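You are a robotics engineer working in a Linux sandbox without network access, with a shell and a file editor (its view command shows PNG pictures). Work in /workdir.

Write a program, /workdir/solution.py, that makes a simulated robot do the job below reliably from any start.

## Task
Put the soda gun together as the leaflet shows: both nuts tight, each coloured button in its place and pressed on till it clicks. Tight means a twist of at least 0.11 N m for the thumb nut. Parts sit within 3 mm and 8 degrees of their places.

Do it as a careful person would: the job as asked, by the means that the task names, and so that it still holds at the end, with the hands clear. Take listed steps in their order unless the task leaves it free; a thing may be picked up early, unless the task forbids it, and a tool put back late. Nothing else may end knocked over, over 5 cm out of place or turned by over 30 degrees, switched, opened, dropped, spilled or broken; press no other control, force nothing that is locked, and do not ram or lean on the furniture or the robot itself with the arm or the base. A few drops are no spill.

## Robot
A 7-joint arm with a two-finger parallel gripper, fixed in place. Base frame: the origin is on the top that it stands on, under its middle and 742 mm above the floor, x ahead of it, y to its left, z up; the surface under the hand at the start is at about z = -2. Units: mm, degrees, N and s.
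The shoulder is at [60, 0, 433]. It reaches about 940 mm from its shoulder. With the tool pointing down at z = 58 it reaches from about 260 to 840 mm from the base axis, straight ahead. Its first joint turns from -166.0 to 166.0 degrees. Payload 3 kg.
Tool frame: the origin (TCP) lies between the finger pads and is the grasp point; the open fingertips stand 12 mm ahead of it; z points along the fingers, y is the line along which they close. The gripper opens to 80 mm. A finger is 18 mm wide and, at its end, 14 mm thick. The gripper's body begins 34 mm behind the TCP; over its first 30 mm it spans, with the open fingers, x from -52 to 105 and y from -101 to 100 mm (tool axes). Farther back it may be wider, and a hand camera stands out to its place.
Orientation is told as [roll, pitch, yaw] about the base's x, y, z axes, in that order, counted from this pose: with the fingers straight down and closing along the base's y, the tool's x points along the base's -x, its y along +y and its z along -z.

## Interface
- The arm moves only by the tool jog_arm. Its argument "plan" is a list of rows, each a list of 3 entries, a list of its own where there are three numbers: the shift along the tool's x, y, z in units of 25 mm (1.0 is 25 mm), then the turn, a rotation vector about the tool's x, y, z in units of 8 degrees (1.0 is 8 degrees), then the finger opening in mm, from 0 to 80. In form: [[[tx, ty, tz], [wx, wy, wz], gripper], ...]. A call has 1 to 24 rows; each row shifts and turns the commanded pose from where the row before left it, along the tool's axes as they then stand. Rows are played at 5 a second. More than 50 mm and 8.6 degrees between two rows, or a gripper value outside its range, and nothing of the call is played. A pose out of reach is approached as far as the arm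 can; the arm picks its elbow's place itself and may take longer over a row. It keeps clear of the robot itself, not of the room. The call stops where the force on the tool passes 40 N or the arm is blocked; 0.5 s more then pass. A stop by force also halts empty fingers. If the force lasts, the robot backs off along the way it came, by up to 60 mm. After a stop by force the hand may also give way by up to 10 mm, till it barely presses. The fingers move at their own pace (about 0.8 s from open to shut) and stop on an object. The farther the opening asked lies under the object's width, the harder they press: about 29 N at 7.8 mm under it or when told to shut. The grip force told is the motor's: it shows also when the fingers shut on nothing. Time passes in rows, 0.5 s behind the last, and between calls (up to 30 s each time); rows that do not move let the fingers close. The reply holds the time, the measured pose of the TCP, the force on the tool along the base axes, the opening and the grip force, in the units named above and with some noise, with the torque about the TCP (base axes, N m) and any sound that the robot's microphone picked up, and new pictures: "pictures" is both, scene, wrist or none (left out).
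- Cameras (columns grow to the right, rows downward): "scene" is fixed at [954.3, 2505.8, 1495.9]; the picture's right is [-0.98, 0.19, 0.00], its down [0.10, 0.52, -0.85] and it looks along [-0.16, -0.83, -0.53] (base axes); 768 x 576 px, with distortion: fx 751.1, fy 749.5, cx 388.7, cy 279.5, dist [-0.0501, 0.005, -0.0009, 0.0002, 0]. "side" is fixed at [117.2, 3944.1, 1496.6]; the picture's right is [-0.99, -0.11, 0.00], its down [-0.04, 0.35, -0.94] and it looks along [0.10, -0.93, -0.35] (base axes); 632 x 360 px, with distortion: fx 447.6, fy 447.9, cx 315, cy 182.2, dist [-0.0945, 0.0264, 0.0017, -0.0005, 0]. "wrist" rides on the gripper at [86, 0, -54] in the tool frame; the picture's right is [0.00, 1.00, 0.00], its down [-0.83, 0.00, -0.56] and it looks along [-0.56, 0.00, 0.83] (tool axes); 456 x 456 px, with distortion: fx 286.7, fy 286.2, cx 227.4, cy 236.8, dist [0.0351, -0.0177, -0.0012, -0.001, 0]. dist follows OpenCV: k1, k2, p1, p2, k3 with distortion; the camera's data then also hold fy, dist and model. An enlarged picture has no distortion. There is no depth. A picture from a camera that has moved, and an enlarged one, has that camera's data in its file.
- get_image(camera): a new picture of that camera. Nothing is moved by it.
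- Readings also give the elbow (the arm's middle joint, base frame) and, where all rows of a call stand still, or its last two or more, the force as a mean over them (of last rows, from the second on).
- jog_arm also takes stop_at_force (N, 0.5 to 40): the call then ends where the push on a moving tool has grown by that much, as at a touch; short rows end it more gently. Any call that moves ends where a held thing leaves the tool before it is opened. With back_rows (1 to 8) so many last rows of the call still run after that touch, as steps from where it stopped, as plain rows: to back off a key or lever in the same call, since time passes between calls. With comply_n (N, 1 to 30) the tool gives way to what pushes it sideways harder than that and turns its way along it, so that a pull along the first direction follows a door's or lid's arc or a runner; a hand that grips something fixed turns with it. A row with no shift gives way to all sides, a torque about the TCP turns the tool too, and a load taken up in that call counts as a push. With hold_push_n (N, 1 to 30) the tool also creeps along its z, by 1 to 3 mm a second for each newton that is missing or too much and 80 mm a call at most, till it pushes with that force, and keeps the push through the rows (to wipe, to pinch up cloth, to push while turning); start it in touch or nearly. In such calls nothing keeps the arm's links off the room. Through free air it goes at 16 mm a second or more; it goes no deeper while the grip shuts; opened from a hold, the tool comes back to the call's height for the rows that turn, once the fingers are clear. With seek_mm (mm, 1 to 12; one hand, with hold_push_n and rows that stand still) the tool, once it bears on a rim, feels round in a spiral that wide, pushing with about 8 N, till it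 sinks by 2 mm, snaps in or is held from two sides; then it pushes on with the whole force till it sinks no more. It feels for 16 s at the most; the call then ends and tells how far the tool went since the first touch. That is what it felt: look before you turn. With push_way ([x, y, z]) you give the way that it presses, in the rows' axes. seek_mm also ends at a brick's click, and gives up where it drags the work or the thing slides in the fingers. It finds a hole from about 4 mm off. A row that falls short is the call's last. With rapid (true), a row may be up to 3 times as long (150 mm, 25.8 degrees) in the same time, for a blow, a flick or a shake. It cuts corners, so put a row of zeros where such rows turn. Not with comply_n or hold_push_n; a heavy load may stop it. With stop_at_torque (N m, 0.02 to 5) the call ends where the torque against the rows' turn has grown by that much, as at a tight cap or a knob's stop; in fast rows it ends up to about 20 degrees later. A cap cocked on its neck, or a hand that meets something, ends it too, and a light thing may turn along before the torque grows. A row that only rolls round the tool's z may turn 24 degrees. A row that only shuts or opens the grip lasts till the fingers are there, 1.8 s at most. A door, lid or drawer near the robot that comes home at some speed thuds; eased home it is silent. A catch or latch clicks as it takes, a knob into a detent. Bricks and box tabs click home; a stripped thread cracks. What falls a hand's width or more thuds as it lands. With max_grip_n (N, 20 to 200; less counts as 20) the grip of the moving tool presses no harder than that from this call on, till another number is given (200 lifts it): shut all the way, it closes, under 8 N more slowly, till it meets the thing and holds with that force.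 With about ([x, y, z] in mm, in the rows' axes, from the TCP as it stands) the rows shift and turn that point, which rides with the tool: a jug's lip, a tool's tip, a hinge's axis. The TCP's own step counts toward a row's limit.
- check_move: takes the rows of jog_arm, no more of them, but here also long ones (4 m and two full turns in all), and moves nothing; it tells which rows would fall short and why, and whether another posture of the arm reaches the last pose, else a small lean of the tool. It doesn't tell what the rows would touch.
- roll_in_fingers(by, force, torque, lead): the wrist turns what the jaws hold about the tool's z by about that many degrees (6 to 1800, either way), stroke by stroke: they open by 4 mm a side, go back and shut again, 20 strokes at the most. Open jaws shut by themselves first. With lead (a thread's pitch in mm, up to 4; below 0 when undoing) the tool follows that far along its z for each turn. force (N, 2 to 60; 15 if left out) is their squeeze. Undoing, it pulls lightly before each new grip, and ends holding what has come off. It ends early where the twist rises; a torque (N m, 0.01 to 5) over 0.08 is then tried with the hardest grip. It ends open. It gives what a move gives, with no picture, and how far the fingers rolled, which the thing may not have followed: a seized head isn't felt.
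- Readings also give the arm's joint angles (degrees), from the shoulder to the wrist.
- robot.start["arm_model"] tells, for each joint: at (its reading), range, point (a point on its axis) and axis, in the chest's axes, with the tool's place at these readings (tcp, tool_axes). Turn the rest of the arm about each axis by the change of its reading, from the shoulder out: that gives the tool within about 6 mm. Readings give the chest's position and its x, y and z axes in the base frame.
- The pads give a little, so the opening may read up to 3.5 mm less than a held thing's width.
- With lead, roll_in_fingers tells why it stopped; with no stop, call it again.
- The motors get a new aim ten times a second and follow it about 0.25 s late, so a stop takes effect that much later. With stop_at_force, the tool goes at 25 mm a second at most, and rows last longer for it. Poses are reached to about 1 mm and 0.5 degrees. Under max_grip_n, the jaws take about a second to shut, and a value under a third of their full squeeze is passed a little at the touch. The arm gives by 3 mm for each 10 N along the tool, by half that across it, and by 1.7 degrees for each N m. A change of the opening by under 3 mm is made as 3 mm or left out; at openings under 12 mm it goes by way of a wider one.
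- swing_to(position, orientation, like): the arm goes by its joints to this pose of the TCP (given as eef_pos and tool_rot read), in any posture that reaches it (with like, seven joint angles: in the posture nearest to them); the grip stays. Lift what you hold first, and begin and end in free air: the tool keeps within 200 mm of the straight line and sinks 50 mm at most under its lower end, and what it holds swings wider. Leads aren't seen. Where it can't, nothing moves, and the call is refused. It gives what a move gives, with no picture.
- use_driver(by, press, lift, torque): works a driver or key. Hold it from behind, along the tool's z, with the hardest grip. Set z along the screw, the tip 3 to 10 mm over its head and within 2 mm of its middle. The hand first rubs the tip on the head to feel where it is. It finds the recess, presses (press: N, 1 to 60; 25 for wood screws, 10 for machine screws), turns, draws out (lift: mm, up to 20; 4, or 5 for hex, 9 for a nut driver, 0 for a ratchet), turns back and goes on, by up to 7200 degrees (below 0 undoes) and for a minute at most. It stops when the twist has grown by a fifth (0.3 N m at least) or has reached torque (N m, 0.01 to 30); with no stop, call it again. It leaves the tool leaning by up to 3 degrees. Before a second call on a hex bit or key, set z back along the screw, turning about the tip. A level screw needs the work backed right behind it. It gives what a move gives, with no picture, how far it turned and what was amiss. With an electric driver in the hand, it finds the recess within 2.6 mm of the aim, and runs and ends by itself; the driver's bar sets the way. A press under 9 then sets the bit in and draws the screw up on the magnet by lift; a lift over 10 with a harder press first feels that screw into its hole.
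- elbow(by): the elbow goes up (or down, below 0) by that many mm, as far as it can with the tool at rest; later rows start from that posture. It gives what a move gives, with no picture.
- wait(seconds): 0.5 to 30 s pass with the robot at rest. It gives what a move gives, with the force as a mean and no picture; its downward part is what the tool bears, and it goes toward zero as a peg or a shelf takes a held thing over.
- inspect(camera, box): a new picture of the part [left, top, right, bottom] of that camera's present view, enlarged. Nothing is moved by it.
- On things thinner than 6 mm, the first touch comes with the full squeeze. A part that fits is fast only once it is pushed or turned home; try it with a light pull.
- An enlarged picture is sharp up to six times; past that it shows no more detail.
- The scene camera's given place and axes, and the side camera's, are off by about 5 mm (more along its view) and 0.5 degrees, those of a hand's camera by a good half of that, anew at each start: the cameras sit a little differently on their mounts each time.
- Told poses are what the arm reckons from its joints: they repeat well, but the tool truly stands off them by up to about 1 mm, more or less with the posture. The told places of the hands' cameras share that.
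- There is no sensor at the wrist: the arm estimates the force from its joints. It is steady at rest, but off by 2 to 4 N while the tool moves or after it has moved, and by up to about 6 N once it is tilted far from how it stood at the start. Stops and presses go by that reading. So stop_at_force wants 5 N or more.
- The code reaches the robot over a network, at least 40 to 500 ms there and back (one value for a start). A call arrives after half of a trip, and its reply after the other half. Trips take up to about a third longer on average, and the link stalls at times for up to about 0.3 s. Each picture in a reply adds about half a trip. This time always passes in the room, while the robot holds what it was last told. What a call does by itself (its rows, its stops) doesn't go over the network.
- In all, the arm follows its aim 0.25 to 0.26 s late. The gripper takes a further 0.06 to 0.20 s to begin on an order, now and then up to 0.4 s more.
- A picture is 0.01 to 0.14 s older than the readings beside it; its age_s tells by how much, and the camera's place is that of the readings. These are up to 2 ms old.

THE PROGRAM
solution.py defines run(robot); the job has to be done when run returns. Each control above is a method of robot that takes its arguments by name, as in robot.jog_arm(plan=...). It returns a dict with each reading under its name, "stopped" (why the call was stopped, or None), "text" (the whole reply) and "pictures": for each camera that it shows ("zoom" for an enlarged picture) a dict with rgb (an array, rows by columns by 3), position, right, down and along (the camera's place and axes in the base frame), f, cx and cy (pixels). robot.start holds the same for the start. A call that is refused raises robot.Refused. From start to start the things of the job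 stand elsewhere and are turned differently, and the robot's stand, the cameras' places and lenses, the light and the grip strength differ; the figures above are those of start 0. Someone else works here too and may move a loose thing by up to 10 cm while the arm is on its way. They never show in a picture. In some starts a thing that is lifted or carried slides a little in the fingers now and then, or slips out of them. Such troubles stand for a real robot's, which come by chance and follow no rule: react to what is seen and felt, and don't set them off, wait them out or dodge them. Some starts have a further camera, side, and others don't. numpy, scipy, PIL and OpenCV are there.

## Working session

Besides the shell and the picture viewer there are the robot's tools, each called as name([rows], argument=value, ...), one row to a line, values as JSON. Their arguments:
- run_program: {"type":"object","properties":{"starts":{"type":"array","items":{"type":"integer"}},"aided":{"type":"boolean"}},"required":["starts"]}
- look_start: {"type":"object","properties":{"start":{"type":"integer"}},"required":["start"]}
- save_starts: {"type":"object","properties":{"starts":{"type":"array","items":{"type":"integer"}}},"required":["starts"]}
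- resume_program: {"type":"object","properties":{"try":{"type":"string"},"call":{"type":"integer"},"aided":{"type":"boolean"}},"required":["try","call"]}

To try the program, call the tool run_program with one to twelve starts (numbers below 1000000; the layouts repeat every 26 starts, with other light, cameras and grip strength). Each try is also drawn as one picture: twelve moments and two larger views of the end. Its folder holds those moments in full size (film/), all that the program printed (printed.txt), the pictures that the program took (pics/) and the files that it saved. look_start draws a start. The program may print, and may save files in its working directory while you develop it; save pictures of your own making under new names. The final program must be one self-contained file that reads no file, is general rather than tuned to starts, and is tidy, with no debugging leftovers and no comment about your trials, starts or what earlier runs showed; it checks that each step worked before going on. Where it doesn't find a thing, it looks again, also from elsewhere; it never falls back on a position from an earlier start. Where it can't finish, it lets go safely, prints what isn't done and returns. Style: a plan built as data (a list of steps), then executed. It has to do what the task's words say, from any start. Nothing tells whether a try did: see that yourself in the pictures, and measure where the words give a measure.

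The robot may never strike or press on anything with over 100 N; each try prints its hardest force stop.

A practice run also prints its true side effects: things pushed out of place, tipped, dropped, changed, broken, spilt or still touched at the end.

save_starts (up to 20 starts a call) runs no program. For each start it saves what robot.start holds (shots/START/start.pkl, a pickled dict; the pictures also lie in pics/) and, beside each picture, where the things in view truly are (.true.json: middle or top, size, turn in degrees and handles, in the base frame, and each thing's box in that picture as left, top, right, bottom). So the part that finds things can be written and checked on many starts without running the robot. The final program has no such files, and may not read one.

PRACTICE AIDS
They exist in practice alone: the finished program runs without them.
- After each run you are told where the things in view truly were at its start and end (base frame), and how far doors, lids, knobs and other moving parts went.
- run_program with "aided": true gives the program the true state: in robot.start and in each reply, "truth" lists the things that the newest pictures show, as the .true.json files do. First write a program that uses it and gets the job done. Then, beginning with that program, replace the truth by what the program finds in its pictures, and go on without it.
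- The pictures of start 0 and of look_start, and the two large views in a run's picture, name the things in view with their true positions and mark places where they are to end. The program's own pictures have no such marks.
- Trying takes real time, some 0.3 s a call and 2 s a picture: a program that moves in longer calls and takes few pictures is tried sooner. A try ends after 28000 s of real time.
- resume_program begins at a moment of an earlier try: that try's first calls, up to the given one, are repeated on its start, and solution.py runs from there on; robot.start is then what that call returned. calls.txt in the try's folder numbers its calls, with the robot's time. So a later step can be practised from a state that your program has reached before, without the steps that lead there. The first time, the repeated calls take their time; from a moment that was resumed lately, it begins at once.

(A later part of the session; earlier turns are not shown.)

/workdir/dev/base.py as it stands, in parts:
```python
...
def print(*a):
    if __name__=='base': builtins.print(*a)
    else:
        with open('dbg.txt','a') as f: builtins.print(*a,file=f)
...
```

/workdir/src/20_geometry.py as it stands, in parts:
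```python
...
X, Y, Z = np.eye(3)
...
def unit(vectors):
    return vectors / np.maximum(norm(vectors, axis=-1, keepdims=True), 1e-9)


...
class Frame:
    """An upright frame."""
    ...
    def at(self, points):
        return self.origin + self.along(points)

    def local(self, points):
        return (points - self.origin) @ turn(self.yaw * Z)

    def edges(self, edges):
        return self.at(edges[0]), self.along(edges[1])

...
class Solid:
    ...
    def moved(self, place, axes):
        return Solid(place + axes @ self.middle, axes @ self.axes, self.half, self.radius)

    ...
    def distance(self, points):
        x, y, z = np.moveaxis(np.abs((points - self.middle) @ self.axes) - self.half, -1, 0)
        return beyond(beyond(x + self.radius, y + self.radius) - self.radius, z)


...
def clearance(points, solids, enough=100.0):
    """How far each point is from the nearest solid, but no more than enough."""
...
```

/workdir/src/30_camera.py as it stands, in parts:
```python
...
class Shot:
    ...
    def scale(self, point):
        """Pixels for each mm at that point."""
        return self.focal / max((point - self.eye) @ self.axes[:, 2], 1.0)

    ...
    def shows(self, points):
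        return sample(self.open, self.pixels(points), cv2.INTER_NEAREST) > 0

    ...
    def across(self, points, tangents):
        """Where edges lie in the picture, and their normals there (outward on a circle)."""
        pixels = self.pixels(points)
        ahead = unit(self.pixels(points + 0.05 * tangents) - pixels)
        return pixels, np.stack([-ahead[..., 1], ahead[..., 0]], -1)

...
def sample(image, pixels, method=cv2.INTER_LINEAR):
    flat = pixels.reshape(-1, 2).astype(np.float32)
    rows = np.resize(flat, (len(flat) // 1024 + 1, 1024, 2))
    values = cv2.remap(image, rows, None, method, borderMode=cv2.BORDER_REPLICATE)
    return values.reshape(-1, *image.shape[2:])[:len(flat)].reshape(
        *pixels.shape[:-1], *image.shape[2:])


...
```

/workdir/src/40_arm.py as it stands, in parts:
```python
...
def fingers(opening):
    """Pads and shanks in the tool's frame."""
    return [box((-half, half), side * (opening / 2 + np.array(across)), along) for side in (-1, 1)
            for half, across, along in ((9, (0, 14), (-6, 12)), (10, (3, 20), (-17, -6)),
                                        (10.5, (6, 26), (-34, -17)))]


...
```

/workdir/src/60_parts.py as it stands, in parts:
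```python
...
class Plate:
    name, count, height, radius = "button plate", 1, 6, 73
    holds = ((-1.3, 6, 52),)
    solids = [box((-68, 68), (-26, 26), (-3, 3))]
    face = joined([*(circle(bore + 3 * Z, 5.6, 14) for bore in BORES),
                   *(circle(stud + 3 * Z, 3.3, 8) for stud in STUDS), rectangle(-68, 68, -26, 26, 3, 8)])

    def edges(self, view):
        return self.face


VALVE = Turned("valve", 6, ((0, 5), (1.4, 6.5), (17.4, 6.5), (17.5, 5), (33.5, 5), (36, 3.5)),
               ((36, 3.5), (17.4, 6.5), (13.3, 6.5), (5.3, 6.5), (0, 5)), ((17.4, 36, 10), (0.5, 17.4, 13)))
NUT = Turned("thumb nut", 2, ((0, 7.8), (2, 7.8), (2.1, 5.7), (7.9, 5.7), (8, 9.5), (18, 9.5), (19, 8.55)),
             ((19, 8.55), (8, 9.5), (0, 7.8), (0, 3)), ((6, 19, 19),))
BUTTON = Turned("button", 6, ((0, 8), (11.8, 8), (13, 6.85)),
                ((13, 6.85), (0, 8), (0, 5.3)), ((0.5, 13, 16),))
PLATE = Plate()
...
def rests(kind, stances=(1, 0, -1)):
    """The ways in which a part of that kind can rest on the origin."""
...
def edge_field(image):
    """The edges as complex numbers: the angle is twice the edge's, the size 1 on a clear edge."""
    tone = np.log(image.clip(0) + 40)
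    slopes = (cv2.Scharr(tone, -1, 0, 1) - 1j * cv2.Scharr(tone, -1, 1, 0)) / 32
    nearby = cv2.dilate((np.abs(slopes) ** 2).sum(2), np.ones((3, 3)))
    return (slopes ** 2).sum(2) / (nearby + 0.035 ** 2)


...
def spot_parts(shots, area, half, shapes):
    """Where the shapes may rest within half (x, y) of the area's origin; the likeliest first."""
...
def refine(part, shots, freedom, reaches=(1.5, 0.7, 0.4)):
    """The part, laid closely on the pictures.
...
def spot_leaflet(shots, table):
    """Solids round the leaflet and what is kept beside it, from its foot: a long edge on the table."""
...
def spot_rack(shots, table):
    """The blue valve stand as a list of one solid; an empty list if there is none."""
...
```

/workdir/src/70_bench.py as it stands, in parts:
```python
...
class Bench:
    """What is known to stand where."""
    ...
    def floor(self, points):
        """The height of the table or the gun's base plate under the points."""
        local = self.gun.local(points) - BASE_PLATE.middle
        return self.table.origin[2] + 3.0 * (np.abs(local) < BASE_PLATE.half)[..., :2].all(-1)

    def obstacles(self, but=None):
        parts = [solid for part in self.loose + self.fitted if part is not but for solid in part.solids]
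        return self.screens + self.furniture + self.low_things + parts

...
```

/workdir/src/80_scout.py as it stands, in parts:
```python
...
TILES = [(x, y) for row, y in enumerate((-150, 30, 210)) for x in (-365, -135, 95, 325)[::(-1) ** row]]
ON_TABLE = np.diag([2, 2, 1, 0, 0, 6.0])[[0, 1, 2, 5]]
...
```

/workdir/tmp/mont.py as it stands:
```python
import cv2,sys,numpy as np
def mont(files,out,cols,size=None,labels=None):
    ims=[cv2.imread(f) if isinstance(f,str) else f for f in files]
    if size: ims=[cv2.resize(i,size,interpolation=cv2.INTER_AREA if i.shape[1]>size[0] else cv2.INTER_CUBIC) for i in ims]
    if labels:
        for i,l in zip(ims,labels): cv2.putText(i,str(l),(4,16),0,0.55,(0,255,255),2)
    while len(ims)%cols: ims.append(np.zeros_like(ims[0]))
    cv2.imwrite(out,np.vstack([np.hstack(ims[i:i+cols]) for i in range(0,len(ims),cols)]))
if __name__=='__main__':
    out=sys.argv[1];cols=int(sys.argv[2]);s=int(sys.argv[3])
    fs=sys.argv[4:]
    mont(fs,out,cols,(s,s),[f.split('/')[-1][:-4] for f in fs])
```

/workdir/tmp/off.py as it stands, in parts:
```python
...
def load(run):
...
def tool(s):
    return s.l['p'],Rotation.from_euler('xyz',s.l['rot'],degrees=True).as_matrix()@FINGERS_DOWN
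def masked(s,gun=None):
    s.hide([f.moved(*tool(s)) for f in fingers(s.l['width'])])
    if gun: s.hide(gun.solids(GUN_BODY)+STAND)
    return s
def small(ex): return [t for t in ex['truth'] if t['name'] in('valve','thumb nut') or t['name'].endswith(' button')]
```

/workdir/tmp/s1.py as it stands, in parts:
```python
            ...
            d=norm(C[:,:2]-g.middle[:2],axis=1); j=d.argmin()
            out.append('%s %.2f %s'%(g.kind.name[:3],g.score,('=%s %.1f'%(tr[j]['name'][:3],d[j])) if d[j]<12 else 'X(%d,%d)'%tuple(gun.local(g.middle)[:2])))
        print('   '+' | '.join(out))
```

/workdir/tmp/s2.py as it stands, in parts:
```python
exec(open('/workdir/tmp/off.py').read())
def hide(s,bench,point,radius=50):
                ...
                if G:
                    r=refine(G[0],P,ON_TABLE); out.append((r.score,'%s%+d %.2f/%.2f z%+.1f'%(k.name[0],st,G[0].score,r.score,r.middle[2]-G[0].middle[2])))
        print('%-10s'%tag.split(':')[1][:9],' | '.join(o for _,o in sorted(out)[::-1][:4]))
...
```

View /workdir/tmp/a.png

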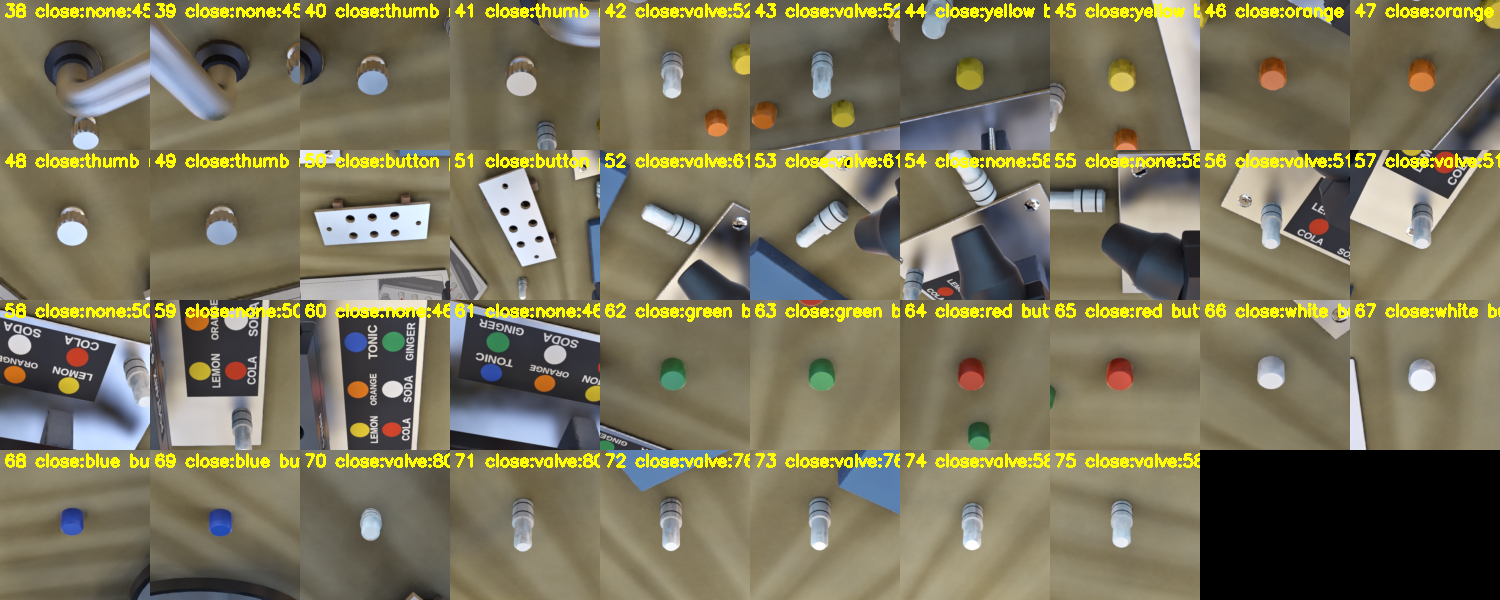

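```bash
cd /workdir && cat > tmp/s3.py <<'EOF'
exec(open('/workdir/tmp/off.py').read())
def hide(s,bench,point,radius=50):
    s.hide([f.moved(*tool(s)) for f in fingers(s.l['width'])])
    ray = point + np.outer((0, 10), unit(s.eye - point))
    return s.hide([solid for solid in bench.screens if radius > 100 or np.diff(solid.distance(ray))[0] < 0])
def agree(part,s):
    P,T=part.edges(s.eye); k=2.0/s.scale(part.middle)
    u,n=s.across(P,T); 
    im=cv2.GaussianBlur(s.rgb,(0,0),max(0.45/k,0.5)); c=u.mean(0); R=int(2*part.kind.radius+2*part.kind.height)
    g=np.stack(np.meshgrid(np.arange(-R,R),np.arange(-R,R)),-1)/k+c
    f=edge_field(sample(im,g,cv2.INTER_CUBIC)); v=(u-c)*k+R
    f=sample(np.dstack([f.real,f.imag]).astype(np.float32),v)@[1,1j]
    t=n[:,1]-1j*n[:,0]; sh=s.shows(P)
    return ((f*np.exp(-2j*np.angle(t))).real*sh).sum()/max(sh.sum(),0.6*len(P))
for run in sys.argv[1:]:
    S,ex,gun=load(run); bench=Bench(gun); table=bench.table
    tags=list(dict.fromkeys(s.tag for s in S if s.tag.startswith('close')))
    for tag in sorted(tags):
        c=np.array(tag.split(':')[2].split(','),float); P=[hide(s,bench,c) for s in S if s.tag==tag]
        if len(P)<2 or ' button' in tag and 'blue' not in tag: continue
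        area=Frame(np.r_[c[:2],bench.floor(c)],0); out=[]
        G=spot_parts(P,area,(10,10),[p for k in ((VALVE,NUT,BUTTON) if 'plate' not in tag else [PLATE]) for p in rests(k)])
        if G:
            r=refine(G[0],P,ON_TABLE); each=[refine(r,[s],np.eye(6)[:3]*0.5,(0.7,0.4)) for s in P]
            print('%-8s'%tag.split(':')[1][:8],'%s%+d %.2f/%.2f'%(r.kind.name[0],r.stance,G[0].score,r.score),np.array([e.score for e in each]),np.array([agree(e,s) for e,s in zip(each,P)]),np.array([norm(e.middle-r.middle) for e in each]))
    W=[masked(s,gun) for s in S if s.tag=='wide']; bench.furniture=spot_leaflet(W,table); bench.low_things+=spot_rack(W,table)
    T=[masked(s,gun) for s in S if s.tag=='tile']
    tr=small(ex)+[t for t in ex['truth'] if t['name']=='button plate']; C=np.array([t['centre'] for t in tr]); G=[]
    for i,tile in enumerate(TILES):
        P=[T[i],T[23-i]]
        for g in spot_parts(P,Frame(table.at([*tile,1]),table.yaw),(118,93),rests(VALVE)):
            d=norm(C[:,:2]-g.middle[:2],axis=1); j=d.argmin()
            if clearance(g.middle,bench.obstacles())<4 or (d[j]<14 and tr[j]['name']!='valve') or 4<d[j]<14: continue
            r=refine(g,P,ON_TABLE,(2,1.2))
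            G.append((g.score,'%+d %.2f/%.2f/%.2f,%.2f %s'%(g.stance,g.score,r.score,*[agree(refine(r,[s],np.eye(6)[:3]*0.5,(1,)),s) for s in P],'OK' if d[j]<=4 else 'X(%d,%d)'%tuple(gun.local(g.middle)[:2]))))
    print(' | '.join(o for _,o in sorted(G)[::-1][:16]))
EOF
python3 tmp/s3.py 018_start26 018_start32 018_start67
```

```text
blue but b+1 0.61/0.79 [0.74 0.77] [0.68 0.72] [0.41 0.46]
button p b+1 0.60/1.00 [1. 1.] [0.75 0.76] [0.14 0.12]
none     t-1 0.29/0.40 [0.37 0.35] [0.37 0.32] [0.2  0.21]
none     b+0 0.27/0.29 [0.23 0.26] [0.24 0.21] [0.07 0.41]
thumb nu t+1 0.46/0.59 [0.63 0.59] [0.46 0.46] [0.77 1.  ]
thumb nu t+1 0.43/0.63 [0.68 0.47] [0.45 0.35] [1.01 0.72]
valve    v+1 0.47/0.72 [0.79 0.66] [0.58 0.53] [0.21 0.16]
valve    v+1 0.41/0.74 [0.74 0.81] [0.54 0.58] [0.26 0.3 ]
valve    v+1 0.43/0.74 [0.73 0.72] [0.57 0.57] [0.18 0.1 ]
valve    v+1 0.38/0.73 [0.71 0.71] [0.46 0.55] [0.24 0.36]
valve    v+1 0.44/0.75 [0.78 0.78] [0.57 0.57] [0.09 0.1 ]
valve    v+1 0.39/0.79 [0.73 0.77] [0.5  0.56] [0.32 0.26]
+1 0.42/0.73/0.52,0.57 OK | +1 0.39/0.71/0.55,0.45 OK | +1 0.34/0.57/0.53,0.50 OK | +1 0.34/0.69/0.59,0.48 OK | +1 0.33/0.73/0.48,0.49 OK | +1 0.32/0.79/0.46,0.52 OK | +1 0.32/0.78/0.56,0.50 OK | +0 0.25/0.94/0.12,0.01 X(-147,-18) | +1 0.25/0.32/0.17,0.06 X(-89,12) | +1 0.25/0.57/0.54,0.50 OK | +0 0.24/0.43/0.07,0.06 X(-199,-63) | +0 0.24/0.79/0.00,0.20 X(-200,-53) | +0 0.23/0.44/0.00,0.10 X(73,-8) | +0 0.23/0.62/0.00,0.10 X(74,-5) | +0 0.22/0.55/0.00,0.17 X(79,-8) | +0 0.22/0.82/0.00,0.12 X(-15,-44)
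blue but b+1 0.64/0.61 [0.78 0.76] [0.66 0.74] [0.32 0.34]
button p b+1 0.49/1.00 [1. 1.] [0.77 0.79] [0.11 0.23]
none     t-1 0.27/0.31 [0.27 0.37] [0.16 0.35] [0.28 0.23]
none     b+1 0.28/0.23 [0.3  0.12] [0.3  0.07] [0.05 0.12]
none     b+0 0.25/0.22 [0.21 0.25] [0.17 0.23] [0.18 0.13]
none     b+0 0.37/0.29 [0.21 0.  ] [0.36 0.  ] [0.3 0. ]
thumb nu t+1 0.44/0.53 [0.55 0.56] [0.47 0.48] [0.15 0.35]
thumb nu t+1 0.45/0.59 [0.62 0.6 ] [0.5  0.48] [0.34 0.07]
valve    v+1 0.31/0.48 [0.72 0.7 ] [0.52 0.39] [0.14 0.65]
valve    v+1 0.50/0.75 [0.73 0.79] [0.54 0.57] [0.24 0.24]
valve    v+1 0.45/0.55 [0.75 0.74] [0.56 0.58] [0.94 0.42]
valve    v+1 0.43/0.71 [0.74 0.72] [0.53 0.51] [0.28 0.39]
valve    v+1 0.40/0.73 [0.73 0.72] [0.54 0.5 ] [0.33 0.38]
valve    v+1 0.40/0.59 [0.72 0.75] [0.53 0.52] [0.4  0.52]
+1 0.47/0.78/0.47,0.52 OK | +1 0.44/0.77/0.56,0.49 OK | +1 0.44/0.74/0.55,0.55 OK | +1 0.41/0.73/0.50,0.55 OK | +1 0.40/0.71/0.49,0.60 OK | +1 0.39/0.77/0.54,0.54 OK | +1 0.33/0.73/0.44,0.56 OK | +0 0.30/1.00/0.00,0.17 X(-23,-34) | +0 0.28/1.00/0.00,0.15 X(11,-34) | +0 0.28/1.00/0.00,0.13 X(16,-34) | +0 0.28/1.00/0.00,0.10 X(6,-34) | +1 0.28/0.64/0.42,0.45 OK | +0 0.28/1.00/0.00,0.14 X(-5,-34) | +0 0.27/0.55/0.04,0.00 X(-68,12) | +1 0.25/0.38/0.13,0.35 X(185,33) | -1 0.25/0.39/0.11,0.09 X(-77,16)
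blue but b+1 0.38/0.54 [0.16 0.99] [0.19 0.75] [0.71 0.13]
button p b+1 0.53/0.98 [1. 1.] [0.75 0.73] [0.79 0.78]
none     b+0 0.29/0.39 [0.26 0.52] [0.22 0.41] [0.08 0.08]
none     b+0 0.19/0.31 [0.14 0.49] [-0.01  0.3 ] [0.48 0.01]
none     b+0 0.23/0.45 [0.26 0.55] [0.06 0.29] [0.09 0.03]
thumb nu t+1 0.48/0.52 [0.53 0.52] [0.48 0.48] [0.11 0.02]
thumb nu t+1 0.50/0.58 [0.53 0.56] [0.47 0.5 ] [0.26 0.15]
valve    v+1 0.39/0.58 [0.69 0.8 ] [0.49 0.52] [0.97 0.43]
valve    v+1 0.45/0.57 [0.78 0.77] [0.6  0.57] [0.19 0.99]
valve    v+1 0.48/0.53 [0.43 0.77] [0.45 0.59] [0.7  0.95]
valve    v+0 0.32/0.88 [0.9  0.81] [0.58 0.55] [0.34 0.68]
valve    v+1 0.32/0.52 [0.86 0.76] [0.57 0.57] [1.84 1.26]
valve    v+1 0.48/0.74 [0.71 0.79] [0.52 0.56] [0.76 0.37]
+1 0.49/0.70/0.57,0.54 OK | +1 0.46/0.73/0.55,0.54 OK | +1 0.44/0.70/0.57,0.60 OK | +1 0.43/0.79/0.52,0.55 OK | +1 0.38/0.67/0.54,0.52 OK | +0 0.34/0.91/0.00,0.20 X(6,-20) | +0 0.33/0.90/0.00,0.27 X(-3,-20) | +0 0.33/0.86/0.00,0.29 X(-27,-20) | +0 0.33/0.83/0.00,0.28 X(-14,-21) | +0 0.32/0.95/0.00,0.19 X(19,-21) | +0 0.31/0.62/0.33,0.32 OK | +0 0.29/0.76/0.00,0.26 X(32,-21) | -1 0.26/0.41/0.20,0.09 X(-93,16) | +0 0.25/0.55/0.00,0.14 X(81,-11) | +1 0.25/0.63/0.47,0.34 OK | +0 0.25/0.60/0.00,0.19 X(73,-11)
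```

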